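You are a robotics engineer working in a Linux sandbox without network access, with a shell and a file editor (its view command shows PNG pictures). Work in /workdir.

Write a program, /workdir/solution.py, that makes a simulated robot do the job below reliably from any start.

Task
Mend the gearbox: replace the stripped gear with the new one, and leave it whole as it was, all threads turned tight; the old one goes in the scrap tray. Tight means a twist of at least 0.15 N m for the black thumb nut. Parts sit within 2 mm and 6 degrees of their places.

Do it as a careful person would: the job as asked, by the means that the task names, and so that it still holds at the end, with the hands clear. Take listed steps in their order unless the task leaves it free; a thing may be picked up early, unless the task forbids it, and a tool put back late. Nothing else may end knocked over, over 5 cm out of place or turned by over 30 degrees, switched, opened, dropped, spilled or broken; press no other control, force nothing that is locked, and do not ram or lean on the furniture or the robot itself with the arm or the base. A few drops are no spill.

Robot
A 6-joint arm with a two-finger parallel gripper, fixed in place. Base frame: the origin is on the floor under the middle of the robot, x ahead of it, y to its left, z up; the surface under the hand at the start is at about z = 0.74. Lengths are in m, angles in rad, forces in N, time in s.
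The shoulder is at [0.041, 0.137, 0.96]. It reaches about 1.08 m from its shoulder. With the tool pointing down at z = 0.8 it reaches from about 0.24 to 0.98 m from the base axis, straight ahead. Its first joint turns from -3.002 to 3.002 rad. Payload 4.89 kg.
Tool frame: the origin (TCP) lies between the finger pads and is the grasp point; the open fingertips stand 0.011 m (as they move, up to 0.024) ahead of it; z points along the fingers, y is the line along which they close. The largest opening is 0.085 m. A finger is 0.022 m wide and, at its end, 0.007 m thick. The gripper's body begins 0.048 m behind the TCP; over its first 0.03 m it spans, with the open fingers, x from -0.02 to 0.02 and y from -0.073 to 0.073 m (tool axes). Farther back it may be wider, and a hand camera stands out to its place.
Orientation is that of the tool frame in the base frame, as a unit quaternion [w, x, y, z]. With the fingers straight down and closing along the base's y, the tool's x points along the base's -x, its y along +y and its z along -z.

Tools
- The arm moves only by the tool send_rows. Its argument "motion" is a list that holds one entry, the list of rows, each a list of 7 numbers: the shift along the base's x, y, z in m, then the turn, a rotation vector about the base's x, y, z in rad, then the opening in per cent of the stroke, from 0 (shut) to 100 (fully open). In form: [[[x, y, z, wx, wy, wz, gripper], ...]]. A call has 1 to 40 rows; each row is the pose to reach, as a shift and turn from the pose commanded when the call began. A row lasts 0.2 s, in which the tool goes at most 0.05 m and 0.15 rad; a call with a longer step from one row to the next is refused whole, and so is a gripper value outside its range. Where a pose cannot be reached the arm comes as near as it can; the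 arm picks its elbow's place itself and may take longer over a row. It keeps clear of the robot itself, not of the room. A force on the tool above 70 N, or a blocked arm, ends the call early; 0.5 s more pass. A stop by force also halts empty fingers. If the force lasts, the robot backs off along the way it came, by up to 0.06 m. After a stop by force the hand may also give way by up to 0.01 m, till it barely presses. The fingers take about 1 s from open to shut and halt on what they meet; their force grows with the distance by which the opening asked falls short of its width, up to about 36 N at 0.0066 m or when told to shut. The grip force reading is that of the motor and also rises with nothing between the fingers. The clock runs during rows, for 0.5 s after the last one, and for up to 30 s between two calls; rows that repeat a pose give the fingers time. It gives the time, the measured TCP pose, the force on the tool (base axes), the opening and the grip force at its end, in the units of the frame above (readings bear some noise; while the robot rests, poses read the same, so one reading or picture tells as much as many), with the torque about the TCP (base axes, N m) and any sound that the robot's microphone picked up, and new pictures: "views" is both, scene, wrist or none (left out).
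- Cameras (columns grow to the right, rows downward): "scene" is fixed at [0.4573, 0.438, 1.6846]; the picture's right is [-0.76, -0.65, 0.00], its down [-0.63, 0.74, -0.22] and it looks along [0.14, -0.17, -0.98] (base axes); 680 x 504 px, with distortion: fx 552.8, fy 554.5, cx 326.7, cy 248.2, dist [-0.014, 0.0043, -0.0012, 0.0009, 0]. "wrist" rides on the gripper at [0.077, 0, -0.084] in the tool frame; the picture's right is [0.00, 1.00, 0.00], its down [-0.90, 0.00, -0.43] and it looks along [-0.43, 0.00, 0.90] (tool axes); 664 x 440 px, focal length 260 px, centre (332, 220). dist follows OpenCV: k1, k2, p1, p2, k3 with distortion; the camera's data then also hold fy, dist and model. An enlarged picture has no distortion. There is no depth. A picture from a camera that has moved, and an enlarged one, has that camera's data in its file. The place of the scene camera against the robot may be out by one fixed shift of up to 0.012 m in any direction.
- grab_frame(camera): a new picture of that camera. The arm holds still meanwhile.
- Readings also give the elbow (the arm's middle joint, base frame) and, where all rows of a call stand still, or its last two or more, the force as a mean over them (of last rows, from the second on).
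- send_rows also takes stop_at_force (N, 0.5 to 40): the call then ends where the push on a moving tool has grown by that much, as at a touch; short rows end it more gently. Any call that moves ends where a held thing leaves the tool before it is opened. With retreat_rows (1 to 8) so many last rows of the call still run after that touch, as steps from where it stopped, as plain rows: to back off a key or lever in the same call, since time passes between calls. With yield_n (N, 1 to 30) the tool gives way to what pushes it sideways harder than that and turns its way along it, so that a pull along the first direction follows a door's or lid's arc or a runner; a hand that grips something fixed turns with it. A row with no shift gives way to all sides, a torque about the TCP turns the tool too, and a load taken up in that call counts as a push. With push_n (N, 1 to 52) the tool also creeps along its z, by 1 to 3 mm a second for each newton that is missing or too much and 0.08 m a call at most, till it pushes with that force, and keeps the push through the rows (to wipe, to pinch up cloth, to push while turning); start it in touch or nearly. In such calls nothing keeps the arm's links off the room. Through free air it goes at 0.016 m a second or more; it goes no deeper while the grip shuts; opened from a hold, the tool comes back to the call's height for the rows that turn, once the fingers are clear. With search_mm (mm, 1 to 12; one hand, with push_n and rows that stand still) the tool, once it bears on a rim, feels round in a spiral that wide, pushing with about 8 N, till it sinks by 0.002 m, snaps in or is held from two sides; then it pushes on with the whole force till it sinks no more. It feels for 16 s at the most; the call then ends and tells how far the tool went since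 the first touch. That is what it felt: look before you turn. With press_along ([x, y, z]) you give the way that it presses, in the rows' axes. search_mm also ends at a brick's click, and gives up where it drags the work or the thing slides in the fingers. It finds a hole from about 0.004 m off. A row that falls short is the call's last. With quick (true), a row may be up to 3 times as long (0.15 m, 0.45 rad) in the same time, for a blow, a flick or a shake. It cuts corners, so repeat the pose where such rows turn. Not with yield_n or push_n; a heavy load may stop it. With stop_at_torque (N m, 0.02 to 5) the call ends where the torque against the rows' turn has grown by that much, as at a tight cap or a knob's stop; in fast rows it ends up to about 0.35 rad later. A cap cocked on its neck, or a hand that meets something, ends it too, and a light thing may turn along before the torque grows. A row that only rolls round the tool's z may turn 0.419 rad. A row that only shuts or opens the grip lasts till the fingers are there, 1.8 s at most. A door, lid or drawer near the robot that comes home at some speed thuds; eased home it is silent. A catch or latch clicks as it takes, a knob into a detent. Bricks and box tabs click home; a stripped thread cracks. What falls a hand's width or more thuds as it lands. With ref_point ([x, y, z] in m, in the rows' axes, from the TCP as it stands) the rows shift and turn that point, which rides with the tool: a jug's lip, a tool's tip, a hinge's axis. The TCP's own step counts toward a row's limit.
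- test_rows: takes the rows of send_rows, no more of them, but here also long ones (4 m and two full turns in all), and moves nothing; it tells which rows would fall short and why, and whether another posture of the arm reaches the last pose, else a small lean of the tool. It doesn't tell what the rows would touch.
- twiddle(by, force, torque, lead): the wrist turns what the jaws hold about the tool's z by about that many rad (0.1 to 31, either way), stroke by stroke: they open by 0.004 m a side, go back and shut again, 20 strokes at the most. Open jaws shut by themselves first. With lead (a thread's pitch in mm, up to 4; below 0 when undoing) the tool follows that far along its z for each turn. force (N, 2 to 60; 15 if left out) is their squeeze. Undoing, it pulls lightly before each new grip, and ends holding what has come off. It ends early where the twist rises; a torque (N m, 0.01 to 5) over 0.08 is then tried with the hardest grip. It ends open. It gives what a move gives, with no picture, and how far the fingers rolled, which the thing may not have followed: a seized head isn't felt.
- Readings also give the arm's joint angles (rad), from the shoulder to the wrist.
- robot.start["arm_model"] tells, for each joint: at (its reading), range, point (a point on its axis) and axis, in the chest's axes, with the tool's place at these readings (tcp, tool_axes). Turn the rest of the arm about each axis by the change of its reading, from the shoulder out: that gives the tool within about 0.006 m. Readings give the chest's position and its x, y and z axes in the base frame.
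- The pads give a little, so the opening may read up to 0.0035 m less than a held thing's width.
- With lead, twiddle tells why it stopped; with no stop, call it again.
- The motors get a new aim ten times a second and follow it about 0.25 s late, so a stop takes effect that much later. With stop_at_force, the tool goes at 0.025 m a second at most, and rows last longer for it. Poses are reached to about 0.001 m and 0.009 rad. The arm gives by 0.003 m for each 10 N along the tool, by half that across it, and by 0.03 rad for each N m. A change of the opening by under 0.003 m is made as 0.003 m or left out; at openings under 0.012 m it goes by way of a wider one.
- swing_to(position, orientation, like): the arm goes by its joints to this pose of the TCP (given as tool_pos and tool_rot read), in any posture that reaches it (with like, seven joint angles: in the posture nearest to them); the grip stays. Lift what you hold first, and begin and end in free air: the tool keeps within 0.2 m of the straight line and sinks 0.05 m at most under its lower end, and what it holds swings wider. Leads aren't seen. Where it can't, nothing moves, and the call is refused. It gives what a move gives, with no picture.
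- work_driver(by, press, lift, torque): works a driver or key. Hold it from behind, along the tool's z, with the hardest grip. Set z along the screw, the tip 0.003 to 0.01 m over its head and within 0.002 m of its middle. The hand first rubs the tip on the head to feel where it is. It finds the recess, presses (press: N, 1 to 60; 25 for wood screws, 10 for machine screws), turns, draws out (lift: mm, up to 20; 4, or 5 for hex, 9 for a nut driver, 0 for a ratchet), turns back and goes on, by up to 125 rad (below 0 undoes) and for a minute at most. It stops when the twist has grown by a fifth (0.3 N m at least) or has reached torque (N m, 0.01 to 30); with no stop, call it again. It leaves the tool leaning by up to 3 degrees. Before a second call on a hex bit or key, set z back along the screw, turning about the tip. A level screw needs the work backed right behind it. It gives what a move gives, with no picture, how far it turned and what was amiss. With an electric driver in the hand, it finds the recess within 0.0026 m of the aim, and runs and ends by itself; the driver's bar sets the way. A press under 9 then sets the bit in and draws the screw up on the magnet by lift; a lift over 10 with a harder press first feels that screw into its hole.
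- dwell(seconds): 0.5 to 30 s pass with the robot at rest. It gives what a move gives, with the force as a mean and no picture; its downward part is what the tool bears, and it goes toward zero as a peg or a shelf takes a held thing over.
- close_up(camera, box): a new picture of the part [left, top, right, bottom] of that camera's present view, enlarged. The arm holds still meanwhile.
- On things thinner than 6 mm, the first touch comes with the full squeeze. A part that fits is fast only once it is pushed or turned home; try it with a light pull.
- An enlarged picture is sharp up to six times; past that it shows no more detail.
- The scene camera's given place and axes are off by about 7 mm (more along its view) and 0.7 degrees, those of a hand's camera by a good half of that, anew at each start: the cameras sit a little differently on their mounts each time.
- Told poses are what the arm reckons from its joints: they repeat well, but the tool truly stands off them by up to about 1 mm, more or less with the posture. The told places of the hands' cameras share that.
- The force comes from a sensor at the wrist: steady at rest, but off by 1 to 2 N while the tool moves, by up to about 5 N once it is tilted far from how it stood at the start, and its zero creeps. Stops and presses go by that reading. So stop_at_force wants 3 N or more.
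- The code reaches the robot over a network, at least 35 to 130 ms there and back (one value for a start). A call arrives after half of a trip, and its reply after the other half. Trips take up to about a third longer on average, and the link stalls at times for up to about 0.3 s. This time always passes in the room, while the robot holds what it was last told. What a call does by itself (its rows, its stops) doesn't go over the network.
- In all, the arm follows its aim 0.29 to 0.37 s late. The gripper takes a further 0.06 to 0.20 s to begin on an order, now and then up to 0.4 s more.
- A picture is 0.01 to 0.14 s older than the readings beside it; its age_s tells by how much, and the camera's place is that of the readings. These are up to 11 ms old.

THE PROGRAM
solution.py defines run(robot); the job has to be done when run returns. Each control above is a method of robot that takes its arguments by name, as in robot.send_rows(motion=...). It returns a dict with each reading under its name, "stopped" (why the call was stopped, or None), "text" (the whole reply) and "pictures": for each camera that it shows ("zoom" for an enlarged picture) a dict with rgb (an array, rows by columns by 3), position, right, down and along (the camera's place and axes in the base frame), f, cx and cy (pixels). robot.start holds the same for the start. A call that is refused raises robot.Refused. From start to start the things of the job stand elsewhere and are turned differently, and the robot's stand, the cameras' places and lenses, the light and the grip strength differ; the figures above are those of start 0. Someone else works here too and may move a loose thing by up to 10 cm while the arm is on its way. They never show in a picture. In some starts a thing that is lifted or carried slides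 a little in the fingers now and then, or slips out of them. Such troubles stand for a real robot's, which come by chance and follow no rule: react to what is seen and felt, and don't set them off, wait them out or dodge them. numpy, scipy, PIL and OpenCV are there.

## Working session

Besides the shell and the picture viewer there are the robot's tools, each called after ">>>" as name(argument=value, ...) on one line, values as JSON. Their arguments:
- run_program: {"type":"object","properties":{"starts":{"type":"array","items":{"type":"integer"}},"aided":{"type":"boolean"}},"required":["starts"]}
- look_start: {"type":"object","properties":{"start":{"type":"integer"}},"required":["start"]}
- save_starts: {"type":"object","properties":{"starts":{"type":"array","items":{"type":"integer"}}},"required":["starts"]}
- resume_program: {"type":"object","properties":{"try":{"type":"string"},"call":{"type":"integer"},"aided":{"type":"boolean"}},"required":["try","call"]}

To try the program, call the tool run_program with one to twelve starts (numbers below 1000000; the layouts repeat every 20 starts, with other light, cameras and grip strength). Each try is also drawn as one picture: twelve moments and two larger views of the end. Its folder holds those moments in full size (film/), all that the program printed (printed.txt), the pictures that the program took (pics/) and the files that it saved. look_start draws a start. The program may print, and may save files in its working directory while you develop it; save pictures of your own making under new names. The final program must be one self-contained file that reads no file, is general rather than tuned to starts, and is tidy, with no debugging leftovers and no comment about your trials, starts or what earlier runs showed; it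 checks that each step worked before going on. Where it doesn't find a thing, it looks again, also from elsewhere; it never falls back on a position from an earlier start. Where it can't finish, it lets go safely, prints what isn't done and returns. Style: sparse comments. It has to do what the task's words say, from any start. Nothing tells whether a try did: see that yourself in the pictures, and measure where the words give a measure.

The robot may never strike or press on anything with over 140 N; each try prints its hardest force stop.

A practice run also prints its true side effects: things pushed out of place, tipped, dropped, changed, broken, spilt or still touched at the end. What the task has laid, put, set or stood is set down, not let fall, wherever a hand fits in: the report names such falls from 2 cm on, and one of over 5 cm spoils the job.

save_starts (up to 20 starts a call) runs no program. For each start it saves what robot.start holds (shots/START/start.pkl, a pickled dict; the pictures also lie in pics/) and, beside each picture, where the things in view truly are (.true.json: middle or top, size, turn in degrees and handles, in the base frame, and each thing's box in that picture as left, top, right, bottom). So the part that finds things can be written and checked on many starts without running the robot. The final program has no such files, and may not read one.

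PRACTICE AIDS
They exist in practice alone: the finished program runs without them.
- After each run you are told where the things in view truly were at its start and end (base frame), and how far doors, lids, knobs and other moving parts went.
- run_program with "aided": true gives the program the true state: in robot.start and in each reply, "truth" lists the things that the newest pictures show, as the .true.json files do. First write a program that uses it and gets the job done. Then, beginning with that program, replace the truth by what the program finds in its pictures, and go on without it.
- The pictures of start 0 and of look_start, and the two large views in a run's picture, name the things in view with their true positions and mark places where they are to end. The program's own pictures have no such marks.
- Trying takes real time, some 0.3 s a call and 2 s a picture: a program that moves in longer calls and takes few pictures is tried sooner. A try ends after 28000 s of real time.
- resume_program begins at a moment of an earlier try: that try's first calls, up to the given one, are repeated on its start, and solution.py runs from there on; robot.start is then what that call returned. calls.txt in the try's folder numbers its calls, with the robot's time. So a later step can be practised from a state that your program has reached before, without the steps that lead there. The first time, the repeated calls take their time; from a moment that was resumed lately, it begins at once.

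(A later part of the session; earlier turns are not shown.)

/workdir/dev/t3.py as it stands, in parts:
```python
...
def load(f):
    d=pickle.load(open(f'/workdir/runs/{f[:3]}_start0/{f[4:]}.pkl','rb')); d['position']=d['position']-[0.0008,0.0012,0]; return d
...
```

```bash
cd /workdir && cat src/e_job.py
```

```text
# ---------------------------------------------------------------- the job

TRAVEL = 0.135      # height of the TCP over the board at which it clears the gearbox with a part
ATTEMPTS = 6
TIGHT = 0.3
HAND = np.vstack([block((-0.025, 0.025), span(0.075, 0.015), (-0.045,)),
                  block(np.linspace(0.04, 0.11, 5), (-0.035, 0, 0.035), (-0.05,))])
CALIBRATION_VIEWS = [(-0.08, 0.055, -1), (0, 0.055, -1), (0.08, 0.055, -1), (0.02, 0, 0),
                     (-0.04, 0, 0), (0, -0.055, 1), (0.03, 0, 2)]


class Job:
    def __init__(self, robot):
        self.robot = robot
        self.arm = Arm(robot)
        self.eye = Eye(robot, self.arm)
        self.nuts = [nut('nut at the drum end', STUDS[0]), nut('nut at the motor end', STUDS[1])]
        self.bar = top_bar()
        self.old = gear('stripped gear', 'tan', 0)
        self.gears = [gear('new gear', 'white', 0, mounted=False),
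                      gear('blue gear', 'blue', 1), gear('red gear', 'red', 2)]
        self.board = self.frame = self.rests = self.tray = self.chart = self.held = None

    def steps(self):
        new, blue, red = self.gears
        return [('find the gearbox', self.find_gearbox),
                *[(f'take off the {p.name}', partial(self.take_off, p)) for p in (*self.nuts, self.bar, red, blue)],
                ('put the stripped gear in the scrap tray', self.scrap),
                *[(f'fit the {p.name}', partial(self.install, p)) for p in (new, blue, red, self.bar)],
                *[(f'screw on and tighten the {p.name}', partial(self.screw_on, p)) for p in self.nuts],
                ('check the work', self.check)]

    # ------------------------------------------------------------ finding things

    @property
    def travel(self):
        return self.board.pos[2] + TRAVEL

    def rise(self):
        if self.arm.aim.pos[2] < self.travel - 0.002:
            self.arm.reach(self.arm.aim.at(self.travel), step=0.012)

    def look(self, points=None):
        picture = self.eye.look(points)
        if self.held:
            picture.hide((self.arm.pose * self.held.grip)(self.held.hull))
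        return picture

    def overviews(self):
        """Pictures of the whole board, each from another place."""
        for along, quarters in ((0, -1), (0.1, -1), (-0.1, -1), (0, 0), (0, 2)):
            self.rise()
            tool = self.board * Pose.down([along, 0, 0.28], quarters * np.pi / 2)
            self.arm.reach(self.arm.eased(tool), None if self.held else STROKE, rest=1)
            yield self.look()

    def lay_out(self, picture, height):
        return Map(picture, self.board([0, 0, height]), 0.42)

    def find_board(self):
        for _ in range(3):
            scene = Picture(self.robot.grab_frame(camera='scene')['pictures']['scene'])
            chart = Map(scene, level(self.arm.pose.pos, BOARD_LEVEL), 0.9)
            points = chart.points[chart.board()]
            if len(points) * Map.STEP ** 2 > 0.15:
                middle, (length, width), angle = cv2.minAreaRect(points[:, :2].astype(np.float32))
                yaw = np.radians(angle + 90 * (width > length))
                across = heading(middle) - np.pi / 2
                self.board = Pose.flat([*middle, BOARD_LEVEL], across + wrap(yaw - across, np.pi))
                return
            self.arm.reach(Pose(self.arm.aim.pos * [0.8, 0.8, 1], self.arm.aim.rot))
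        raise Failed('the board is not in sight')

    def find_frame(self):
        for picture in self.overviews():
            for guess in self.lay_out(picture, FRAME.top).matches('off mat', [PLATE], span(np.pi / 2, 0.05), 0.6):
                guess = guess.raised(-FRAME.top)
                pose = best_pose(picture, FRAME.outlines(guess, picture), [guess.turned(a) for a in span(0.06, 0.02)],
                                 block(span(0.016, 0.002), span(0.016, 0.002), span(0.012, 0.006)), 0.002)
                pose, edges = fit(picture, FRAME, pose, [0.01, 0.01, 0.01, 0, 0, 0.05], (0.004, 0.002))
                if edges.support(pose) < 0.45:
                    continue
                if self.frame:
                    return Pose.flat(level(pose.pos, self.frame.pos[2]),
                                     self.frame.yaw + wrap(pose.yaw - self.frame.yaw, np.pi))
                chart = Map(picture, pose([0, 0, GEAR_SEATS[2] + DRUM_GEAR.top]), 0.1)
                drum = np.c_[ring(0.02, 24, SHAFTS[2]), np.zeros(24)]
                return max(pose, pose.turned(np.pi), key=lambda p: chart.read(chart.masks['red'], p(drum)).sum())
        raise Failed('the gearbox is not in sight')

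    def calibration_views(self, frame):
        views = []
        for x, y, quarters in CALIBRATION_VIEWS:
            tool = frame * Pose.down([x, y, TRAVEL + 0.012], quarters * np.pi / 2)
            self.arm.reach(self.arm.eased(tool), rest=2)
            picture = self.look(frame(block((-0.115, 0.115), (-0.05, 0.05), (FRAME.top,))))
            pose = best_pose(picture, GEARBOX.outlines(frame, picture), [frame.turned(a) for a in span(0.04, 0.02)],
                             block(span(0.024, 0.002), span(0.024, 0.002), span(0.006, 0.006)), 0.0018)
            pose, edges = fit(picture, GEARBOX, pose, [0.01] * 5 + [0.02], (0.003, 0.002, 0.001))
            if edges.support(pose) > 0.5:
                views.append(edges)
        return views

    def find_gearbox(self):
        """Also finds the camera's true place, and the board's height by a touch on the top bar."""
        self.find_board()
        for _ in range(3):
            frame = self.find_frame()
            views = self.calibration_views(frame)
            if len(views) < len(CALIBRATION_VIEWS) - 1:
                continue
            frame, views = self.eye.calibrate(views, frame)
            if min(view.support(frame) for view in views) < 0.5:
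                continue
            above = frame * Pose.down([-0.008, 0, TRAVEL + 0.012], 0)
            self.arm.reach(above, 0.0)
            touched = self.arm.go(above.raised(-0.07), step=0.002, stop_at_force=4)
            surface = self.arm.pose.pos[2] - tip_reach(0) - NUT_SEAT
            self.arm.reach(above, self.nuts[0].opening)
            if touched:
                self.board = self.board.at(surface)
                self.frame, _ = self.eye.calibrate(views, frame.at(surface))
                return
        raise Failed('the gearbox could not be measured')

    def survey(self, yaw=0.0):
        """Measures the loose frame anew, and how a held part sits in the fingers."""
        for _ in range(3):
            self.rise()
            view = self.frame.turned(yaw)
            self.arm.reach(view * Pose.down([0.012, 0, TRAVEL], 0), rest=2)
            if self.held:
                self.measure_grip()
            picture = self.look(view(block((-0.05, 0.115), (-0.055, 0.055), (FRAME.top,))))
            pose = best_pose(picture, FRAME.outlines(self.frame, picture),
                             [self.frame.turned(a) for a in span(0.06, 0.015)],
                             block(span(0.008, 0.001), span(0.008, 0.001), [0]), 0.001)
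            pose, edges = fit(picture, FRAME, pose, LYING, (0.002, 0.001))
            on_end = (np.abs(edges.misfit(pose)) < 0.4) & (edges.normals[:, 0] != 0)
            if edges.support(pose) > 0.6 and on_end.sum() >= 6:
                self.frame = pose
                return
            self.frame = self.find_frame()
        raise Failed('the frame could not be measured')

    def inspect(self, part, guess):
        """Looks closely whether the part is near this pose; if so, gives the picture."""
        self.rise()
        self.arm.reach(Pose.down(level(guess.pos, self.travel), self.grasp(part, guess).yaw), part.opening, rest=2)
        picture = self.look(np.vstack([guess(part.hull) + d for d in block((-0.02, 0.02), (-0.02, 0.02), [0])]))
        shifts = block(span(0.01, 0.001), span(0.01, 0.001), [0])
        pose, support = recognise(picture, part, guess, shifts, LYING)
        if support < 0.7:
            shifts = block(span(0.012, 0.0015), span(0.012, 0.0015), (0, 0.006, 0.012))
            leans = block(span(0.2, 0.2), span(0.2, 0.2), [0])
            leaning, better = recognise(picture, part, guess, shifts, LEANING, leans)
            if better > support + 0.1:
                pose, support = leaning, better
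        if support < 0.55:
            return None
        part.pose = pose
        return picture

    def guesses(self, part):
        if part.mounted:
            self.survey()
            yield self.frame * part.place
        if part.pose:
            yield part.pose
        others = [p.pose.pos for p in (*self.nuts, self.bar, self.old, *self.gears)
                  if p is not part and p.pose and not p.mounted]
        yaws = span(np.pi / 2, 0.03) if part is self.bar else (self.frame.yaw,)
        for picture in self.overviews():
            for match in self.lay_out(picture, part.shape.top).matches(part.colour, [part.patch], yaws):
                if all(gap(match.pos, other) > 0.015 for other in others):
                    yield match.at(self.board.pos[2])

    def locate(self, part):
        for guess in self.guesses(part):
            picture = self.inspect(part, guess)
            if picture:
                part.mounted = gap(part.pose.pos, self.frame(part.place.pos)) < 0.003
                if part.mounted:
                    part.phase = part.pose.yaw - self.frame.yaw
                return picture
        raise Failed(f'the {part.name} is not in sight')

    def seated(self, part):
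        self.survey()
        place = self.frame * part.place
        if not self.inspect(part, place):
            return False
        part.phase = part.pose.yaw - self.frame.yaw
        return (np.linalg.norm(part.pose.pos - place.pos) < 0.0015 and part.pose.tilt < 0.04
                and (part is not self.bar or abs(wrap(part.phase)) < 0.05))

    # ------------------------------------------------------------ handling

    def awkwardness(self, tool):
        """How near the hand would come to the gearbox and to what stands behind the board."""
        hand = self.frame.inverse()(tool(HAND))
        room = np.hypot(np.maximum(np.abs(hand[:, 0]) - STUDS[0], 0), hand[:, 1])
        crowding = np.where(hand[:, 2] < STUD_TIP + 0.011, 0.03 - room, 0).max()
        behind = self.board.inverse()(tool(HAND))[:, 1].max() - 0.17
        return (300 * max(crowding, 0) + 60 * max(behind, 0) + 20 * (abs(self.arm.wrist_for(tool)) > WRIST_RANGE)
                + 0.3 * abs(wrap(tool.yaw - self.frame.yaw)))

    def grasp(self, part, pose, picture=None):
        """The tool's pose for gripping a part that lies at this pose."""
        tools = [pose * Pose.down([0, 0, part.lift], yaw) for yaw in part.grips]
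        costs = [self.awkwardness(tool) for tool in tools]
        if picture and not part.mounted and part.shape is not COMPOUND_GEAR:
            chart = Map(picture, pose.pos, 0.06)
            reach = part.opening / 2 + np.array([0.001, 0.005, 0.009])
            fingers = block(span(0.012, 0.006), np.r_[reach, -reach], [0])
            costs = [c + 10 * chart.read(chart.masks['off mat'], t(fingers)).mean() for c, t in zip(costs, tools)]
        tool = tools[int(np.argmin(costs))]
        return tool.at(max(tool.pos[2], self.board.pos[2] + tip_reach(part.width) + 0.001))

    def pick(self, part):
        for _ in range(ATTEMPTS):
            picture = self.locate(part)
            tool = self.grasp(part, part.pose, picture)
            self.arm.reach(tool.at(self.travel))
            if not self.arm.go(tool, step=0.005, stop_at_force=8):
                self.arm.fingers(0)
                if abs(self.arm.width - part.width) < 0.003:
                    return self.lift(part)
                self.arm.fingers(part.opening)
        raise Failed(f'the {part.name} could not be gripped')

    def lift(self, part):
        part.grip = self.arm.pose.inverse() * part.pose
        self.held, self.arm.load = part, self.arm.width
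        above = self.arm.aim.at(self.travel)
        for _ in range(3):
            if not self.arm.go(above, step=0.005, stop_at_force=12):
                part.mounted = False
                return
        self.release()
        raise Failed(f'the {part.name} is stuck')

    def release(self):
        part, self.held = self.held, None
        part.pose = self.arm.pose * part.grip
        self.arm.fingers(part.opening)

    def measure_grip(self):
        part, tool = self.held, self.arm.pose
        guess = tool * part.grip
        picture = self.eye.look(np.vstack([guess(part.hull) + d for d in block((-0.01, 0.01), (-0.01, 0.01), [0])]))
        shifts = block(span(0.004, 0.001), [0], span(0.002, 0.002))
        pose, support = recognise(picture, part, guess, shifts, HELD, heading=tool.yaw)
        if support < 0.72:
            shifts = block(span(0.014, 0.001), [0], span(0.012, 0.002))
            leans = block([0], span(0.35, 0.05), [0])
            slid = recognise(picture, part, guess, shifts, HELD, leans, tool.yaw)
            pose, support = max((pose, support), slid, key=lambda result: result[1])
        if support < 0.55:
            raise Askew('sits askew in the fingers')
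        part.grip = tool.inverse() * pose

    def lower(self, tool, slow):
        """Goes down till it touches, gently from the height slow on, and gives the height that is left."""
        self.arm.reach(tool.at(self.travel))
        if not self.arm.go(tool.raised(slow), step=0.005, stop_at_force=7):
            self.arm.go(tool.raised(-0.006), step=0.002, stop_at_force=4)
        return self.arm.pose.pos[2] - tool.pos[2]

    def set_down(self, pose, leeway):
        """Sets the held part down at this pose, unless it meets something at another height."""
        part = self.held
        tools = [pose * part.grip.inverse()]
        if part is not self.bar:
            tools = [pose.turned(yaw) * part.grip.inverse() for yaw in span(np.pi, 0.2)]
        tool = min(tools, key=self.awkwardness)
        self.arm.reach(tool.at(self.travel), rest=1)
        with suppress(Askew):
            self.measure_grip()
        tool = Pose(pose.pos, spin((self.arm.pose * part.grip).yaw)) * part.grip.inverse()
        if abs(self.lower(tool, 0.012)) > leeway:
            self.rise()
            return False
        self.release()
        part.pose = Pose.flat(level(part.pose.pos, pose.pos[2]), part.pose.yaw)
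        self.rise()
        return True

    def free_spots(self, part):
        """Clear places on the mat near the gearbox, best first."""
        chart, side = self.chart, np.sign(part.place.pos[0] - 0.02)
        free = chart.masks['mat'] & (np.abs(self.rests.inverse()(chart.points)[..., :2]) > [0.105, 0.03]).any(-1)
        room = ndimage.distance_transform_edt(free) * Map.STEP
        wanted = self.frame([0.15 * side, -0.11, 0] if part.shape is NUT else [0.05 * side, 0.108, 0])
        cost = np.linalg.norm(chart.points - wanted, axis=-1) + 9 * (room < part.radius + 0.022)
        while cost.min() < 0.4:
            spot = chart.points[np.unravel_index(np.argmin(cost), cost.shape)]
            yield Pose.flat(level(spot, self.board.pos[2]), self.frame.yaw)
            cost[np.linalg.norm(chart.points - spot, axis=-1) < 0.06] = 9

    def park(self, part):
        if part is self.bar:
            yaw = self.rests.yaw + np.pi * round(wrap((self.arm.pose * part.grip).yaw - self.rests.yaw) / np.pi)
            spots = [Pose.flat(self.rests.pos, yaw)] * 2
        else:
            spots = islice(self.free_spots(part), 4)
        if not any(self.set_down(spot, 0.005) for spot in spots):
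            raise Failed(f'there is no room to set the {part.name} down')

    def look_round(self):
        for picture in self.overviews():
            self.chart = self.lay_out(picture, 0.004)
            if not self.rests:
                found = self.lay_out(picture, REST_TOP).matches('off mat', RESTS, span(np.pi / 2, 0.03))
                self.rests = found[0] if found else None
            if self.rests:
                return
        raise Failed('the rests for the top bar are not in sight')

    def move(self, part, take, put):
        """Takes a part and puts it somewhere, taking it up again if it slips."""
        for _ in range(ATTEMPTS):
            try:
                take(part)
                return put(part)
            except Askew as trouble:
                print(f'The {part.name} {trouble}.')
                self.park(part)
            except Slipped as trouble:
                print(f'The {part.name} {trouble}.')
                self.held = None
                under = self.arm.pose * part.grip
                part.mounted = gap(under.pos, self.frame(part.place.pos)) < 0.01
                part.pose = Pose.flat(level(under.pos, self.board.pos[2]), under.yaw)
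            take = self.pick
        raise Failed(f'the {part.name} keeps slipping')

    # ------------------------------------------------------------ taking apart

    def take_off(self, part):
        self.look_round()
        self.move(part, self.unscrew if part.shape is NUT else self.pick, self.park)

    def find_tray(self):
        def near_views():
            if self.tray:
                tool = min((Pose.down(self.tray([0, 0, TRAVEL]), yaw) for yaw in span(np.pi, 0.2)),
                           key=lambda t: self.awkwardness(t.raised(-0.1)))
                self.arm.reach(Pose(tool([-0.06, 0, 0]), tool.rot), rest=1)
                yield self.look()

        for picture in chain(near_views(), self.overviews()):
            found = self.lay_out(picture, 0.8 * TRAY_RIM).matches('orange', [TRAY], span(np.pi / 2, 0.1), 0.75)
            if found:
                self.tray = found[0].at(self.board.pos[2])
                return
        raise Failed('the scrap tray is not in sight')

    def put_in_tray(self, part):
        for _ in range(3):
            self.find_tray()
            if self.set_down(self.tray.raised(TRAY_FLOOR), 0.008):
                return
        raise Failed(f'the {part.name} does not go into the tray')

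    def in_tray(self):
        chart = Map(self.locate(self.old), self.old.pose.pos, 0.05)
        return chart.read(chart.masks['orange'], self.old.pose.pos[:2] + ring(0.034)).mean() > 0.6

    def scrap(self):
        for _ in range(3):
            self.tray = None
            self.find_tray()
            self.move(self.old, self.pick, self.put_in_tray)
            if self.in_tray():
                return
        raise Failed('the stripped gear does not stay in the tray')

    # ------------------------------------------------------------ putting together

    def meshing_phase(self, part):
        """The turn at which a gear's teeth fall between those of the pinion that drives it."""
        stage = self.gears.index(part)
        if stage == 0:
            return self.old.phase
        return -wrap(self.gears[stage - 1].phase, PINION_PITCH) * DISC_PITCH / PINION_PITCH

    def seat(self, part):
        """Puts the held part over its shaft or studs and lets go once it is home."""
        home = THREAD_LENGTH if part.shape is NUT else 0.0
        tip = part.tip - part.place.pos[2] - home
        reverse = part is self.bar and part.grip.rot[0, 0] < 0
        for third in (0, 0, 1, -1, 0, 1, -1):
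            self.survey(np.pi * reverse)
            phase = 0.0 if part is self.bar else (self.arm.pose * part.grip).yaw - self.frame.yaw
            if part in self.gears:
                phase += wrap(self.meshing_phase(part) + third * DISC_PITCH / 3 - phase, DISC_PITCH)
            tool = (self.frame * part.place).raised(home).turned(phase) * part.grip.inverse()
            height = self.lower(tool, tip + 0.004)
            if abs(height - tip) < 0.003:
                self.arm.stay(3, push_n=6, search_mm=3)
            elif 0.0015 < height < tip:
                self.arm.stay(5, push_n=8)
            if abs(self.arm.pose.pos[2] - tool.pos[2]) < 0.0022:
                self.release()
                part.mounted = True
                return
        raise Failed(f'the {part.name} does not go home')

    def install(self, part):
        for _ in range(3):
            self.move(part, self.pick, self.seat)
            if self.seated(part):
                return
        raise Failed(f'the {part.name} does not sit right')

    # ------------------------------------------------------------ the nuts

    def regrip(self, part, point, way):
        """Grips a nut with the wrist wound back for a whole stroke; way is 1 to undo and -1 to do up."""
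        arm = self.arm
        if arm.opening < part.opening:
            arm.fingers(part.opening)
        tool = arm.wound(point, way * WRIST_RANGE)
        if arm.aim.pos[2] > point[2] + 0.01:
            arm.reach(tool.at(self.travel), wrist=way * WRIST_RANGE)
            arm.go(tool, step=0.005, stop_at_force=8)
        else:
            arm.go(tool, wrist=way * WRIST_RANGE)
        idle = arm.twist
        arm.fingers(0)
        if abs(arm.width - part.width) > 0.003:
            raise Failed(f'the {part.name} could not be gripped')
        return idle

    def stroke(self, way, **options):
        """Turns the gripped nut along its thread and gives the turns made, and whether it came to a stop."""
        start = self.arm.wrist
        angle = start + way * WRIST_RANGE
        rows = [(UP * share * angle * THREAD_PITCH / (2 * np.pi), UP * share * angle, 0.0)
                for share in np.linspace(0, 1, 15)[1:]]
        stopped = self.arm.send(rows, quick=True, **options)
        return abs(self.arm.wrist - start) / (2 * np.pi), stopped

    def comes_off(self):
        start = self.arm.aim
        before = self.arm.pose.pos[2]
        self.arm.send([(UP * height, np.zeros(3), 0.0) for height in (0.001, 0.002, 0.003, 0.003, 0.003)])
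        if self.arm.pose.pos[2] - before > 0.002:
            return True
        self.arm.go(start)
        return False

    def unscrew(self, part):
        self.locate(part)
        turns = 0.0
        for _ in range(14):
            foot = self.frame(part.place.pos) + UP * min(turns * THREAD_PITCH, THREAD_LENGTH)
            self.regrip(part, foot + UP * part.lift, 1)
            turns += self.stroke(1)[0]
            if turns * THREAD_PITCH > THREAD_LENGTH and self.comes_off():
                part.pose = Pose.flat(self.arm.pose.pos - UP * part.lift, self.arm.pose.yaw)
                return self.lift(part)
        raise Failed(f'the {part.name} does not come off')

    def tighten(self, idle):
        """Turns on in small steps and gives the greatest twist felt."""
        twist = 0.0
        for _ in range(12):
            self.arm.send([(np.zeros(3), -0.035 * UP, 0.0)] * 2)
            twist = max(twist, self.arm.twist - idle)
            if twist > TIGHT:
                break
        return twist

    def screw_down(self, part):
        turns, stopped = 0.0, False
        for _ in range(16):
            foot = self.frame(part.place.pos) + UP * max(THREAD_LENGTH - turns * THREAD_PITCH - 0.0005, 0)
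            idle = self.regrip(part, foot + UP * part.lift, -1)
            if stopped and (twist := self.tighten(idle)) > 0.75 * TIGHT:
                self.arm.fingers(part.opening)
                print(f'The {part.name} is tight at {twist:.2f} N m after {turns:.1f} turns.')
                return
            made, stopped = self.stroke(-1, stop_at_torque=0.08)
            turns += made
        raise Failed(f'the {part.name} does not come tight')

    def screw_on(self, part):
        self.move(part, self.pick, self.seat)
        self.survey()
        self.screw_down(part)
        if not self.seated(part):
            raise Failed(f'the {part.name} is not down on the bar')

    def check(self):
        if not self.in_tray():
            self.scrap()
        for part in (self.bar, *self.nuts):
            if not self.seated(part):
                raise Failed(f'the {part.name} is out of place')

    def withdraw(self):
        """Sets down what is still in the hand and takes the hand away."""
        with suppress(Failed, self.robot.Refused):
            if self.held:
                self.rise()
                self.park(self.held)
        with suppress(Failed, self.robot.Refused):
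            if self.held:
                self.arm.go(self.arm.aim.at(self.board.pos[2]), step=0.002, stop_at_force=4)
                self.release()
            self.arm.fingers(max(self.arm.opening, self.nuts[0].opening))
            if self.board:
                next(self.overviews())


def run(robot):
    job = Job(robot)
    steps = job.steps()
    try:
        while steps:
            steps[0][1]()
            steps.pop(0)
        print('The gearbox is mended.')
    except (Failed, robot.Refused) as trouble:
        print(f'Stopped: {trouble}. Not done: {"; ".join(name for name, _ in steps)}.')
    job.withdraw()
```

```bash
cd /workdir && cat dev/hook.py dev/build.sh dev/lib.py; ls runs | tail -12; ls shots | head -30; grep -v -E "  rows|close_up|>>" runs/013_start3/log.txt | cut -c1-190 | grep -E "TIGHTEN|LOWER|SEATED|Slip|slip|Askew|EXC" | head -70
```

```text
import pickle, traceback
_log = open('log.txt', 'w', buffering=1)
_rec = []
_state = {'n': 0, 't': 0, 'truth': None, 'job': None}
def L(*a): print(f"[{_state['n']} {_state['t']:.0f}s]", *a, file=_log)
def six(p): return np.r_[p.pos * 1e3, Rotation.from_matrix(p.rot).as_rotvec() * 1e3].round(1).tolist()
class Proxy:
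    def __init__(s, r): s.r = r; s.start = r.start; s.Refused = r.Refused
    def __getattr__(s, name):
        def call(**kw):
            o = getattr(s.r, name)(**kw)
            _state['n'] += 1; _state['t'] = o.get('t', _state['t'])
            _rec.append((name, kw, {k: ({c: {a: b for a, b in p.items() if a != 'rgb'} for c, p in v.items()} if k == 'pictures' else v) for k, v in o.items()}))
            if o.get('truth'): _state['truth'] = o['truth']
            if name == 'send_rows':
                m = kw['motion'][0]
                extra = [l for l in o['text'].split('\n') if not l.startswith(('t:', 'tool_', 'contact', 'mean f', 'wrist_t', 'grip_', 'joint', 'elbow', 'chest', 'stopped'))]
                L('  rows', len(m), np.round(np.array(m[-1][:3]) * 1e3, 1).tolist(), round(m[-1][5], 2), round(m[-1][6]), {k: v for k, v in kw.items() if k != 'motion'}, '->', o['tool_pos'], o['contact_force'], o['wrist_torque'][2], o['grip_width'], o['joint angles'][-1], (o['stopped'] or '')[:110], extra or '')
            else: L('  ' + name, kw)
            return o
        return call
def _truth(part, pose):
    key = {'top bar': 'top bar', 'red gear': 'red drum'}.get(part.name, 'nut' if 'nut' in part.name else part.name)
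    c = pose([0, 0, {'top bar': 0.0025}.get(part.name, 0.007 if 'nut' in part.name else 0.008)])
    ts = [t for t in _state['truth'] or [] if key in t['name'] and 'centre' in t]
    if not ts: return ''
    t = min(ts, key=lambda t: np.linalg.norm(c - t['centre']))
    return f"TRUTH {t['centre']} yaw {t['yaw']} tilt {t.get('tilt')} err {((c - t['centre']) * 1e3).round(1).tolist()}"
_recognise = recognise
def recognise(picture, part, guess, shifts, slack, *a, **k):
    pose, sup = _recognise(picture, part, guess, shifts, slack, *a, **k)
    L('RECOG', part.name, 'held' if slack is HELD else 'lying' if slack is LYING else 'leaning', round(sup, 2), 'moved', six(guess.inverse() * pose), 'tilt', round(pose.tilt * 1e3), 'yaw', round(np.degrees(pose.yaw), 1), _truth(part, pose))
    return pose, sup
def _wrap(cls, name, after=None):
    f = getattr(cls, name)
    def g(self, *a, **k):
        if not after: L('>>', name, *[x.name for x in a if isinstance(x, Part)])
        r = f(self, *a, **k)
        if after: L(name.upper(), after(self, r, *a))
        return r
    setattr(cls, name, g)
for _n in 'find_gearbox find_frame take_off pick lift park seat scrap install unscrew screw_down check withdraw find_tray'.split(): _wrap(Job, _n)
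_wrap(Job, 'survey', lambda s, r, *a: (s.frame.pos[:2] * 1e3).round(2).tolist() + [round(s.frame.yaw * 1e3, 1)])
_wrap(Job, 'lower', lambda s, r, *a: f'height {r * 1e3:.1f} off {((s.arm.pose.pos - a[0].pos)[:2] * 1e3).round(1)} yaw {wrap(s.arm.pose.yaw - a[0].yaw) * 1e3:.0f}')
_wrap(Job, 'seated', lambda s, r, *a: (a[0].name, bool(r), six((s.frame * a[0].place).inverse() * a[0].pose)))
_wrap(Job, 'measure_grip', lambda s, r, *a: six(Pose.down([0, 0, 0], 0) * s.held.grip))
_wrap(Job, 'tighten', lambda s, r, *a: r)
_wrap(Eye, 'calibrate', lambda s, r, *a: (six(s.correction), six(r[0]), [round(e.support(r[0]), 2) for e in r[1]]))
_run = run
def run(robot):
    try: _run(Proxy(robot))
    except Exception: traceback.print_exc(file=_log); print(traceback.format_exc()[-500:])
    finally: pickle.dump(_rec, open('rec.pkl', 'wb'))
#!/bin/bash
cd /workdir; cat src/[a-z]_*.py > solution.py; for f in "$@"; do cat dev/$f.py >> solution.py; done; python3 -c "compile(open('solution.py').read(),'s','exec')" && python3 -m pyflakes solution.py 2>/dev/null | head; wc -l solution.py
import pickle, glob, json, sys, os, time
DEBUG = False
for f in sorted(glob.glob('/workdir/src/[a-z]_*.py')):
    exec(compile(open(f).read(), f, 'exec'))
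def overlay(pic, items, k=1):
    im = cv2.resize(np.nan_to_num(pic.rgb, nan=128)[..., ::-1].clip(0,255).astype(np.uint8), None, fx=k, fy=k, interpolation=cv2.INTER_CUBIC)
    for shape, pose in items:
        for o in shape.outlines(pose, pic):
            for u, v in pic.project(pose(o.points)):
                if abs(u) < 1e4 and abs(v) < 1e4: cv2.circle(im, (int(((u + .5) * k - .5) * 8), int(((v + .5) * k - .5) * 8)), 8, (0, 255, 255), -1, cv2.LINE_AA, 3)
    return im
def montage(ims, cols, name='/tmp/m.png'):
    h=max(i.shape[0] for i in ims); w=max(i.shape[1] for i in ims)
    ims=[cv2.copyMakeBorder(i,0,h-i.shape[0],0,w-i.shape[1],cv2.BORDER_CONSTANT) for i in ims]
    while len(ims)%cols: ims.append(np.zeros_like(ims[0]))
    cv2.imwrite(name,np.vstack([np.hstack(ims[i:i+cols]) for i in range(0,len(ims),cols)]))
def six(p): return np.r_[p.pos * 1e3, Rotation.from_matrix(p.rot).as_rotvec() * 1e3].round(1)
np.set_printoptions(suppress=True, precision=2, linewidth=170)
011_start8
011_start9
012_start1
012_start10
012_start15
012_start3
012_start8
012_start9
013_start0
013_start3
013_start8
013_start9
0
1
10
11
12
13
14
15
16
17
18
19
2
3
4
5
6
7
8
9
[61 122s] LOWER height -1.9 off [ 0.  -0.3] yaw 3
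[104 216s] LOWER height -1.5 off [0.1 0.1] yaw 1
[121 243s] LOWER height 1.0 off [0.1 0.6] yaw -0
[138 272s] LOWER height 0.1 off [-0.   0.2] yaw -0
[155 299s] LOWER height 0.2 off [0.2 0.3] yaw 0
[174 329s] LOWER height 0.9 off [0.2 0.5] yaw 0
[192 361s] LOWER height 0.6 off [-0.1 -0.7] yaw 2
[198 367s] SEATED ('new gear', True, [-0.2, -0.2, 0.0, 0.0, 0.0, 1210.2])
[210 390s] LOWER height 0.5 off [ 0.1 -0.2] yaw 3
[216 396s] SEATED ('blue gear', True, [-0.2, 0.2, 0.0, 0.0, 0.0, 20.4])
[228 421s] LOWER height -0.0 off [-0.3  0.4] yaw -3
[234 426s] SEATED ('red gear', True, [-0.3, 0.2, 0.0, 0.0, 0.0, -10.3])
[246 449s] LOWER height 0.7 off [0.5 0.1] yaw -0
[252 454s] SEATED ('top bar', True, [-0.0, 1.0, 0.0, 0.0, 0.0, -3.1])
[264 476s] LOWER height 1.7 off [-0.3  0.8] yaw 3
[313 571s] TIGHTEN 0.19
[319 579s] TIGHTEN 0.30000000000000004
[325 585s] SEATED ('nut at the drum end', True, [-0.4, -0.7, 0.0, 0.0, 0.0, 0.0])
[337 608s] LOWER height 2.7 off [0.4 0.2] yaw 0
[345 621s] LOWER height -0.2 off [0.3 0.9] yaw -1
[392 716s] TIGHTEN 0.2
[408 735s] TIGHTEN 0.26
[414 742s] SEATED ('nut at the motor end', True, [-0.2, -0.1, 0.0, 0.0, 0.0, 0.0])
[420 748s] SEATED ('top bar', True, [0.3, 0.5, 0.0, 0.0, 0.0, -1.5])
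[424 752s] SEATED ('nut at the drum end', True, [0.1, -0.2, 0.0, 0.0, 0.0, 0.0])
[428 756s] SEATED ('nut at the motor end', True, [-0.3, 0.1, 0.0, 0.0, 0.0, 0.0])
```

```bash
cd /workdir && for s in 0 3 9; do echo == $s; cat runs/013_start$s/printed.txt | tail -8; done; grep -n -B16 "TIGHTEN" runs/013_start0/log.txt | cut -c1-220 | head -80
```

```text
== 0
The nut at the drum end is tight at 0.25 N m after 6.0 turns.
The nut at the motor end is tight at 0.38 N m after 6.0 turns.
The gearbox is mended.
== 3
The nut at the drum end is tight at 0.30 N m after 6.0 turns.
The nut at the motor end is tight at 0.26 N m after 6.0 turns.
The gearbox is mended.
== 9
The nut at the drum end is tight at 0.24 N m after 6.0 turns.
The nut at the motor end is tight at 0.33 N m after 6.0 turns.
The gearbox is mended.
429-[308 558s]   rows 14 [-0.0, -0.0, -0.9] -5.61 0 {'quick': True, 'stop_at_torque': 0.08} -> [0.6666, 0.2104, 0.8528] [-0.4, 0.7, 0.7] -0.05 0.0248 1.309 stopped in row 12: the torque grew by the amount asked; the comm
430-[309 559s]   rows 1 [0.0, 0.0, 0.0] 0.0 42 {} -> [0.6667, 0.2105, 0.8529] [-1.2, 0.6, 1.0] 0.01 0.0364 1.306  
431-[310 562s]   rows 11 [-0.1, -0.3, 0.6] 4.11 42 {'quick': True} -> [0.6665, 0.2103, 0.8536] [-0.6, 0.6, 0.5] -0.02 0.0364 -2.798  
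432-[311 563s]   rows 1 [0.0, 0.0, 0.0] 0.0 0 {} -> [0.6664, 0.2102, 0.8537] [-1.3, -0.1, 0.8] 0.04 0.024 -2.8  
433-[312 564s]   rows 2 [0.0, 0.0, 0.0] -0.04 0 {} -> [0.6664, 0.2102, 0.8536] [-0.5, 0.6, 0.3] 0.03 0.024 -2.766  
434-[313 565s]   rows 2 [0.0, 0.0, 0.0] -0.04 0 {} -> [0.6664, 0.2102, 0.8536] [0.1, 0.8, 0.4] 0.05 0.024 -2.731  
435-[314 566s]   rows 2 [0.0, 0.0, 0.0] -0.04 0 {} -> [0.6664, 0.2102, 0.8536] [-0.6, -0.2, 1.5] 0.02 0.024 -2.697  
436-[315 567s]   rows 2 [0.0, 0.0, 0.0] -0.04 0 {} -> [0.6663, 0.2102, 0.8536] [-0.1, 0.5, 0.1] 0.08 0.024 -2.663  
437-[316 568s]   rows 2 [0.0, 0.0, 0.0] -0.04 0 {} -> [0.6663, 0.2102, 0.8536] [-0.5, 1.1, 0.7] 0.1 0.024 -2.627  
438-[317 569s]   rows 2 [0.0, 0.0, 0.0] -0.04 0 {} -> [0.6663, 0.2102, 0.8536] [-1.6, 0.2, 1.2] 0.09 0.024 -2.595  
439-[318 570s]   rows 2 [0.0, 0.0, 0.0] -0.04 0 {} -> [0.6663, 0.2102, 0.8536] [-0.2, 0.8, 0.3] 0.15 0.024 -2.555  
440-[319 571s]   rows 2 [0.0, 0.0, 0.0] -0.04 0 {} -> [0.6663, 0.2102, 0.8536] [-1.2, 0.6, 1.2] 0.09 0.024 -2.524  
441-[320 572s]   rows 2 [0.0, 0.0, 0.0] -0.04 0 {} -> [0.6663, 0.2102, 0.8536] [-0.9, 0.8, 1.0] 0.18 0.024 -2.492  
442-[321 574s]   rows 2 [0.0, 0.0, 0.0] -0.04 0 {} -> [0.6664, 0.2102, 0.8536] [-1.9, 0.2, 1.7] 0.16 0.024 -2.452  
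443-[322 575s]   rows 2 [0.0, 0.0, 0.0] -0.04 0 {} -> [0.6663, 0.2102, 0.8536] [0.0, 0.5, 0.3] 0.23 0.024 -2.423  
444-[323 576s]   rows 2 [0.0, 0.0, 0.0] -0.04 0 {} -> [0.6663, 0.2102, 0.8536] [-1.7, 0.4, 1.6] 0.23 0.024 -2.389  
445:[323 576s] TIGHTEN 0.25
--
510-[375 680s]   rows 14 [-0.0, -0.0, -0.9] -5.61 0 {'quick': True, 'stop_at_torque': 0.08} -> [0.6671, 0.39, 0.8523] [-0.9, 0.5, 0.9] -0.07 0.024 1.356 stopped in row 12: the torque grew by the amount asked; the command
511-[376 680s]   rows 1 [0.0, 0.0, 0.0] 0.0 42 {} -> [0.6671, 0.39, 0.8523] [-0.4, 0.6, 0.4] -0.01 0.0355 1.356  
512-[377 683s]   rows 11 [0.3, 0.1, 1.1] 4.16 42 {'quick': True} -> [0.6673, 0.3904, 0.8531] [-0.4, 0.8, 0.6] -0.01 0.0355 -2.805  
513-[378 685s]   rows 1 [0.0, 0.0, 0.0] 0.0 0 {} -> [0.6672, 0.3903, 0.8531] [-0.2, 0.3, 1.0] 0.0 0.0248 -2.803  
514-[379 686s]   rows 2 [0.0, 0.0, 0.0] -0.04 0 {} -> [0.6673, 0.3903, 0.8531] [-0.8, 1.1, 0.4] 0.04 0.0248 -2.766  
515-[380 687s]   rows 2 [0.0, 0.0, 0.0] -0.04 0 {} -> [0.6672, 0.3903, 0.8531] [-0.6, 0.4, 0.2] 0.03 0.0248 -2.731  
516-[381 688s]   rows 2 [0.0, 0.0, 0.0] -0.04 0 {} -> [0.6673, 0.3903, 0.8531] [-0.3, 0.4, 0.1] 0.06 0.0248 -2.704  
517-[382 689s]   rows 2 [0.0, 0.0, 0.0] -0.04 0 {} -> [0.6673, 0.3903, 0.8531] [-0.5, 0.9, 0.3] 0.06 0.0248 -2.667  
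518-[383 690s]   rows 2 [0.0, 0.0, 0.0] -0.04 0 {} -> [0.6673, 0.3903, 0.8531] [-0.3, 0.4, 0.5] 0.05 0.0248 -2.634  
519-[384 691s]   rows 2 [0.0, 0.0, 0.0] -0.04 0 {} -> [0.6673, 0.3903, 0.8531] [-0.5, 0.0, 0.6] 0.08 0.0248 -2.597  
520-[385 692s]   rows 2 [0.0, 0.0, 0.0] -0.04 0 {} -> [0.6672, 0.3902, 0.853] [-0.6, -0.2, 0.3] 0.09 0.0248 -2.564  
521-[386 694s]   rows 2 [0.0, 0.0, 0.0] -0.04 0 {} -> [0.6672, 0.3902, 0.853] [0.1, 0.5, -1.0] 0.05 0.0248 -2.527  
522-[387 695s]   rows 2 [0.0, 0.0, 0.0] -0.04 0 {} -> [0.6672, 0.3902, 0.853] [0.3, 1.2, -4.6] 0.12 0.0248 -2.496  
523-[388 696s]   rows 2 [0.0, 0.0, 0.0] -0.04 0 {} -> [0.6673, 0.3903, 0.853] [-1.1, 0.5, -3.4] 0.13 0.0248 -2.461  
524-[389 697s]   rows 2 [0.0, 0.0, 0.0] -0.04 0 {} -> [0.6673, 0.3903, 0.853] [-0.3, 1.1, -3.8] 0.18 0.0248 -2.421  
525-[390 698s]   rows 2 [0.0, 0.0, 0.0] -0.04 0 {} -> [0.6674, 0.3903, 0.853] [-1.0, 1.4, -3.6] 0.18 0.0248 -2.391  
526:[390 698s] TIGHTEN 0.19
527-[391 699s]   rows 14 [-0.0, -0.0, -0.8] -5.19 0 {'quick': True, 'stop_at_torque': 0.08} -> [0.6674, 0.3902, 0.8523] [-1.5, -0.1, 0.1] -0.18 0.0248 -2.332 stopped in row 2: the torque grew by the amount asked; the com
528-[392 701s]   rows 1 [0.0, 0.0, 0.0] 0.0 42 {} -> [0.6674, 0.3902, 0.8522] [-0.9, 1.2, 0.5] 0.0 0.0364 -2.334  
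529-[393 702s]   rows 2 [-0.0, -0.1, 1.1] 0.47 42 {'quick': True} -> [0.6674, 0.3901, 0.8536] [-0.6, 0.6, 0.4] -0.03 0.0364 -2.805  
530-[394 703s]   rows 1 [0.0, 0.0, 0.0] 0.0 0 {} -> [0.6674, 0.39, 0.8535] [-0.2, 1.0, 0.4] -0.05 0.0245 -2.801  
531-[395 704s]   rows 2 [0.0, 0.0, 0.0] -0.04 0 {} -> [0.6674, 0.3901, 0.8534] [-0.7, 1.0, 0.0] 0.04 0.024 -2.772  
532-[396 705s]   rows 2 [0.0, 0.0, 0.0] -0.04 0 {} -> [0.6674, 0.3901, 0.8533] [-0.8, 0.1, 0.5] 0.07 0.024 -2.738  
533-[397 706s]   rows 2 [0.0, 0.0, 0.0] -0.04 0 {} -> [0.6674, 0.3901, 0.8532] [0.1, 0.7, 0.2] 0.11 0.0236 -2.705  
534-[398 707s]   rows 2 [0.0, 0.0, 0.0] -0.04 0 {} -> [0.6674, 0.3901, 0.8532] [0.5, 1.1, 0.6] 0.13 0.0236 -2.67  
535-[399 708s]   rows 2 [0.0, 0.0, 0.0] -0.04 0 {} -> [0.6674, 0.3901, 0.8531] [-0.8, -0.1, 1.4] 0.16 0.0236 -2.632  
536-[400 710s]   rows 2 [0.0, 0.0, 0.0] -0.04 0 {} -> [0.6674, 0.3901, 0.8531] [1.0, 0.3, 0.6] 0.17 0.0236 -2.602  
537-[401 710s]   rows 2 [0.0, 0.0, 0.0] -0.04 0 {} -> [0.6673, 0.39, 0.8528] [-0.7, 0.5, 0.7] 0.12 0.0236 -2.569  
538-[402 712s]   rows 2 [0.0, 0.0, 0.0] -0.04 0 {} -> [0.6673, 0.39, 0.8528] [-0.3, 1.0, 0.2] 0.24 0.0236 -2.531  
539-[403 713s]   rows 2 [0.0, 0.0, 0.0] -0.04 0 {} -> [0.6673, 0.39, 0.8527] [-0.9, 0.7, 0.4] 0.26 0.0236 -2.499  
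540-[404 714s]   rows 2 [0.0, 0.0, 0.0] -0.04 0 {} -> [0.6673, 0.39, 0.8527] [-0.5, 0.7, 0.6] 0.2 0.024 -2.463  
541-[405 715s]   rows 2 [0.0, 0.0, 0.0] -0.04 0 {} -> [0.6673, 0.39, 0.8526] [0.3, 1.1, 0.5] 0.35 0.024 -2.429  
542:[405 715s] TIGHTEN 0.38
```

```bash
cd /workdir && python3 - <<'E'
import pickle, json, glob, numpy as np
np.set_printoptions(suppress=True, precision=3, linewidth=170)
s=pickle.load(open('shots/8/start.pkl','rb'))
print(s['arm_model'] if not isinstance(s['arm_model'],dict) else json.dumps(s['arm_model'],indent=None,default=str))
for i in range(20):
    s=pickle.load(open(f'shots/{i}/start.pkl','rb'))
    f=[x for x in glob.glob(f'shots/{i}/pics/*scene*.true.json')]
    t=json.load(open(f[0]))
    t=t if isinstance(t,list) else t.get('things',t)
    sh=np.array(s['arm_model']['joints'][0]['point'])[:2]+np.array(s['chest position'])[:2] if 'joints' in s['arm_model'] else 0
    out=[]
    for k in ('tray','new gear','top bar'):
        c=[x for x in t if k in x['name']]
        if c:
            p=np.array(c[0].get('centre',c[0].get('top')))[:2]
            out.append(f"{k} {p} r={np.linalg.norm(p-sh):.3f}")
    print(i, np.array(s['chest position']), sh, out)
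E
tail -22 runs/013_start8/log.txt | cut -c1-330
```

```text
{"at": [-0.28693, -0.00628, 0.0, 1.7668, 1.76016, 1.57062, -0.28711], "range": [[-2.96706, 2.96706], [-1.65806, 1.95477], [0.0, 0.0], [0.03491, 2.86234], [-1.15192, 4.76475], [-2.96706, 2.96706], [-3.05433, 3.05433]], "point": [[0.06, 0.0, 0.0], [0.099, 0.1324, 0.0], [0.099, 0.1324, 0.0], [0.0594, 0.0075, 0.425], [0.4286, -0.1014, 0.3511], [0.4646, 0.0204, 0.3511], [0.5605, -0.0079, 0.2511]], "axis": [[0.0, 0.0, 1.0], [0.2829, 0.9591, 0.0], [0.0, 0.0, 0.0], [0.2829, 0.9591, 0.0], [-0.2829, -0.9591, 0.0], [-0.9591, 0.2829, 0.0003], [-0.0002, 0.0003, -1.0]], "slides": [false, false, false, false, false, false, false], "tcp": [0.5604, -0.0079, 0.109], "tool_axes": [[-1.0, -0.0002, 0.0002], [-0.0002, 1.0, 0.0003], [-0.0002, 0.0003, -1.0]]}
0 [-0.    0.    0.96] 0 ['new gear [0.605 0.108] r=0.615', 'top bar [0.667 0.3  ] r=0.731']
1 [-0.   -0.    0.96] 0 ['new gear [0.678 0.177] r=0.701', 'top bar [0.617 0.4  ] r=0.735']
2 [ 0.   -0.    0.96] 0 ['new gear [0.58  0.076] r=0.585', 'top bar [0.617 0.3  ] r=0.686']
3 [0.   0.   0.96] 0 ['new gear [0.617 0.191] r=0.646', 'top bar [0.617 0.35 ] r=0.709']
4 [ 0.   -0.    0.96] 0 ['new gear [0.596 0.175] r=0.621', 'top bar [0.617 0.4  ] r=0.735']
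5 [0.   0.   0.96] 0 ['tray [0.598 0.526] r=0.796', 'new gear [0.657 0.083] r=0.662', 'top bar [0.617 0.35 ] r=0.709']
6 [0.   0.   0.96] 0 ['new gear [0.667 0.165] r=0.687', 'top bar [0.617 0.45 ] r=0.764']
7 [-0.    0.    0.96] 0 ['tray [0.642 0.595] r=0.875', 'new gear [0.569 0.148] r=0.588', 'top bar [0.617 0.35 ] r=0.709']
8 [0.   0.   0.96] 0 ['new gear [0.713 0.282] r=0.767', 'top bar [0.717 0.45 ] r=0.847']
9 [-0.    0.    0.96] 0 ['new gear [0.458 0.466] r=0.653', 'top bar [0.295 0.648] r=0.712']
10 [ 0.   -0.    0.96] 0 ['tray [0.68  0.582] r=0.895', 'new gear [0.683 0.198] r=0.711', 'top bar [0.667 0.4  ] r=0.778']
11 [-0.    0.    0.96] 0 ['new gear [0.718 0.069] r=0.721', 'top bar [0.717 0.3  ] r=0.777']
12 [0.   0.   0.96] 0 ['tray [0.642 0.545] r=0.842', 'new gear [0.587 0.08 ] r=0.592', 'top bar [0.617 0.3  ] r=0.686']
13 [ 0.   -0.    0.96] 0 ['new gear [0.641 0.148] r=0.658', 'top bar [0.617 0.4  ] r=0.735']
14 [-0.    0.    0.96] 0 ['new gear [0.595 0.166] r=0.618', 'top bar [0.617 0.35 ] r=0.709']
15 [-0.    0.    0.96] 0 ['new gear [0.657 0.219] r=0.693', 'top bar [0.617 0.5  ] r=0.794']
16 [ 0.   -0.    0.96] 0 ['new gear [0.681 0.073] r=0.685', 'top bar [0.667 0.35 ] r=0.753']
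17 [0.   0.   0.96] 0 ['new gear [0.578 0.172] r=0.603', 'top bar [0.617 0.4  ] r=0.735']
18 [-0.   -0.    0.96] 0 ['new gear [0.645 0.145] r=0.661', 'top bar [0.617 0.4  ] r=0.735']
19 [-0.    0.    0.96] 0 ['new gear [ 0.649 -0.032] r=0.650', 'top bar [0.617 0.2  ] r=0.649']
[163 313s] RECOG stripped gear lying 0.77 moved [0.1, -0.2, 0.0, 0.0, 0.0, -0.4] tilt 0 yaw -90.0 TRUTH [0.719, 0.476, 0.799] yaw -90.0 tilt 0 err [-2.1, 0.7, -0.3]
[164 314s]   rows 1 [-0.2, -0.0, -0.1] -0.0 38 {} -> [0.7169, 0.4769, 0.8839] [0.2, -0.9, 0.3] 0.0 0.032 -1.114  
[165 318s]   rows 13 [-0.0, -0.1, -61.6] -0.0 38 {'stop_at_force': 8} -> [0.7171, 0.4769, 0.8223] [0.3, 0.2, 1.3] 0.03 0.032 -1.105  
[166 319s]   rows 1 [0.0, 0.0, 0.0] 0.0 0 {} -> [0.7171, 0.4768, 0.8226] [0.2, 0.2, 1.5] 0.02 0.0224 -1.105  
[166 319s] >> lift stripped gear
[167 322s]   rows 13 [0.0, 0.0, 61.5] 0.0 0 {'stop_at_force': 12} -> [0.7166, 0.4765, 0.8837] [-0.2, -0.6, -0.4] 0.0 0.0224 -1.105  
[167 322s] >> find_tray
[168 324s]   rows 8 [27.3, 277.3, 0.0] -0.03 0 {} -> [0.73, 0.6171, 0.8834] [0.0, -0.5, 0.4] 0.01 0.0224 -0.96  ['out of reach, approached as far as the arm can: row 4 (row 4: joint 3 at its end (1 is at the shoulder); short by 0.018 m and 0.0 rad)']
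[169 325s]   rows 3 [4.2, 41.1, 0.1] -0.01 0 {} -> [0.7293, 0.6188, 0.8834] [0.1, -0.2, 0.8] 0.0 0.0224 -0.958  ['out of reach, approached as far as the arm can: row 1 (row 1: joint 3 at its end (1 is at the shoulder); short by 0.019 m and 0.0 rad)']
[170 326s]   rows 3 [4.5, 40.5, 0.1] -0.0 0 {} -> [0.7286, 0.6208, 0.8826] [0.2, -0.2, 0.6] 0.02 0.0224 -0.956  ['out of reach, approached as far as the arm can: row 1 (row 1: joint 3 at its end (1 is at the shoulder); short by 0.019 m and 0.0 rad)']
[170 326s] >> withdraw
[170 326s] >> park stripped gear
[171 328s]   rows 7 [85.1, -213.9, 0.3] 0.02 0 {} -> [0.8142, 0.4065, 0.8838] [0.3, 0.1, 0.2] -0.02 0.0224 -1.239  
[172 330s]   rows 2 [3.1, 28.1, -0.0] -0.0 0 {} -> [0.8167, 0.4344, 0.883] [0.4, 0.0, 0.2] 0.01 0.0224 -1.21  
[173 331s]   rows 2 [2.4, 19.7, 0.2] -0.0 0 {} -> [0.8187, 0.4542, 0.8837] [-0.2, -0.6, 0.4] -0.01 0.0224 -1.189  
[174 338s]   rows 34 [0.0, 0.0, -67.5] 0.0 0 {'stop_at_force': 4} -> [0.8196, 0.4546, 0.8158] [0.1, 0.4, 0.8] 0.02 0.0224 -1.189  
[175 342s]   rows 35 [1.0, 9.5, -67.4] -0.0 0 {'stop_at_force': 4} -> [0.8206, 0.4592, 0.7853] [0.4, 0.2, 1.4] 0.03 0.0224 -1.176 stopped in row 19: the force on the tool changed by as much as was asked; the commanded pose now lies on the r 
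[176 344s]   rows 1 [0.0, 0.0, 0.0] 0.0 38 {} -> [0.8206, 0.4592, 0.7853] [0.2, 0.1, 0.9] 0.04 0.0324 -1.175  
[177 345s]   rows 1 [0.0, 0.0, 0.0] 0.0 42 {} -> [0.8206, 0.4592, 0.7853] [0.0, 0.0, 0.9] 0.04 0.0364 -1.175  
[178 348s]   rows 8 [0.0, 0.0, 95.3] 0.0 42 {} -> [0.8203, 0.4589, 0.8806] [-0.1, -0.3, -0.1] 0.01 0.0364 -1.176  
[179 348s]   rows 1 [0.6, 6.5, 0.9] 0.0 42 {} -> [0.8205, 0.4649, 0.8822] [0.4, -1.2, 0.0] 0.02 0.0364 -1.169  
[180 349s]   rows 1 [0.5, 4.7, 0.5] 0.0 42 {} -> [0.8211, 0.4701, 0.8823] [0.5, 0.1, -0.1] 0.0 0.0364 -1.173  
```

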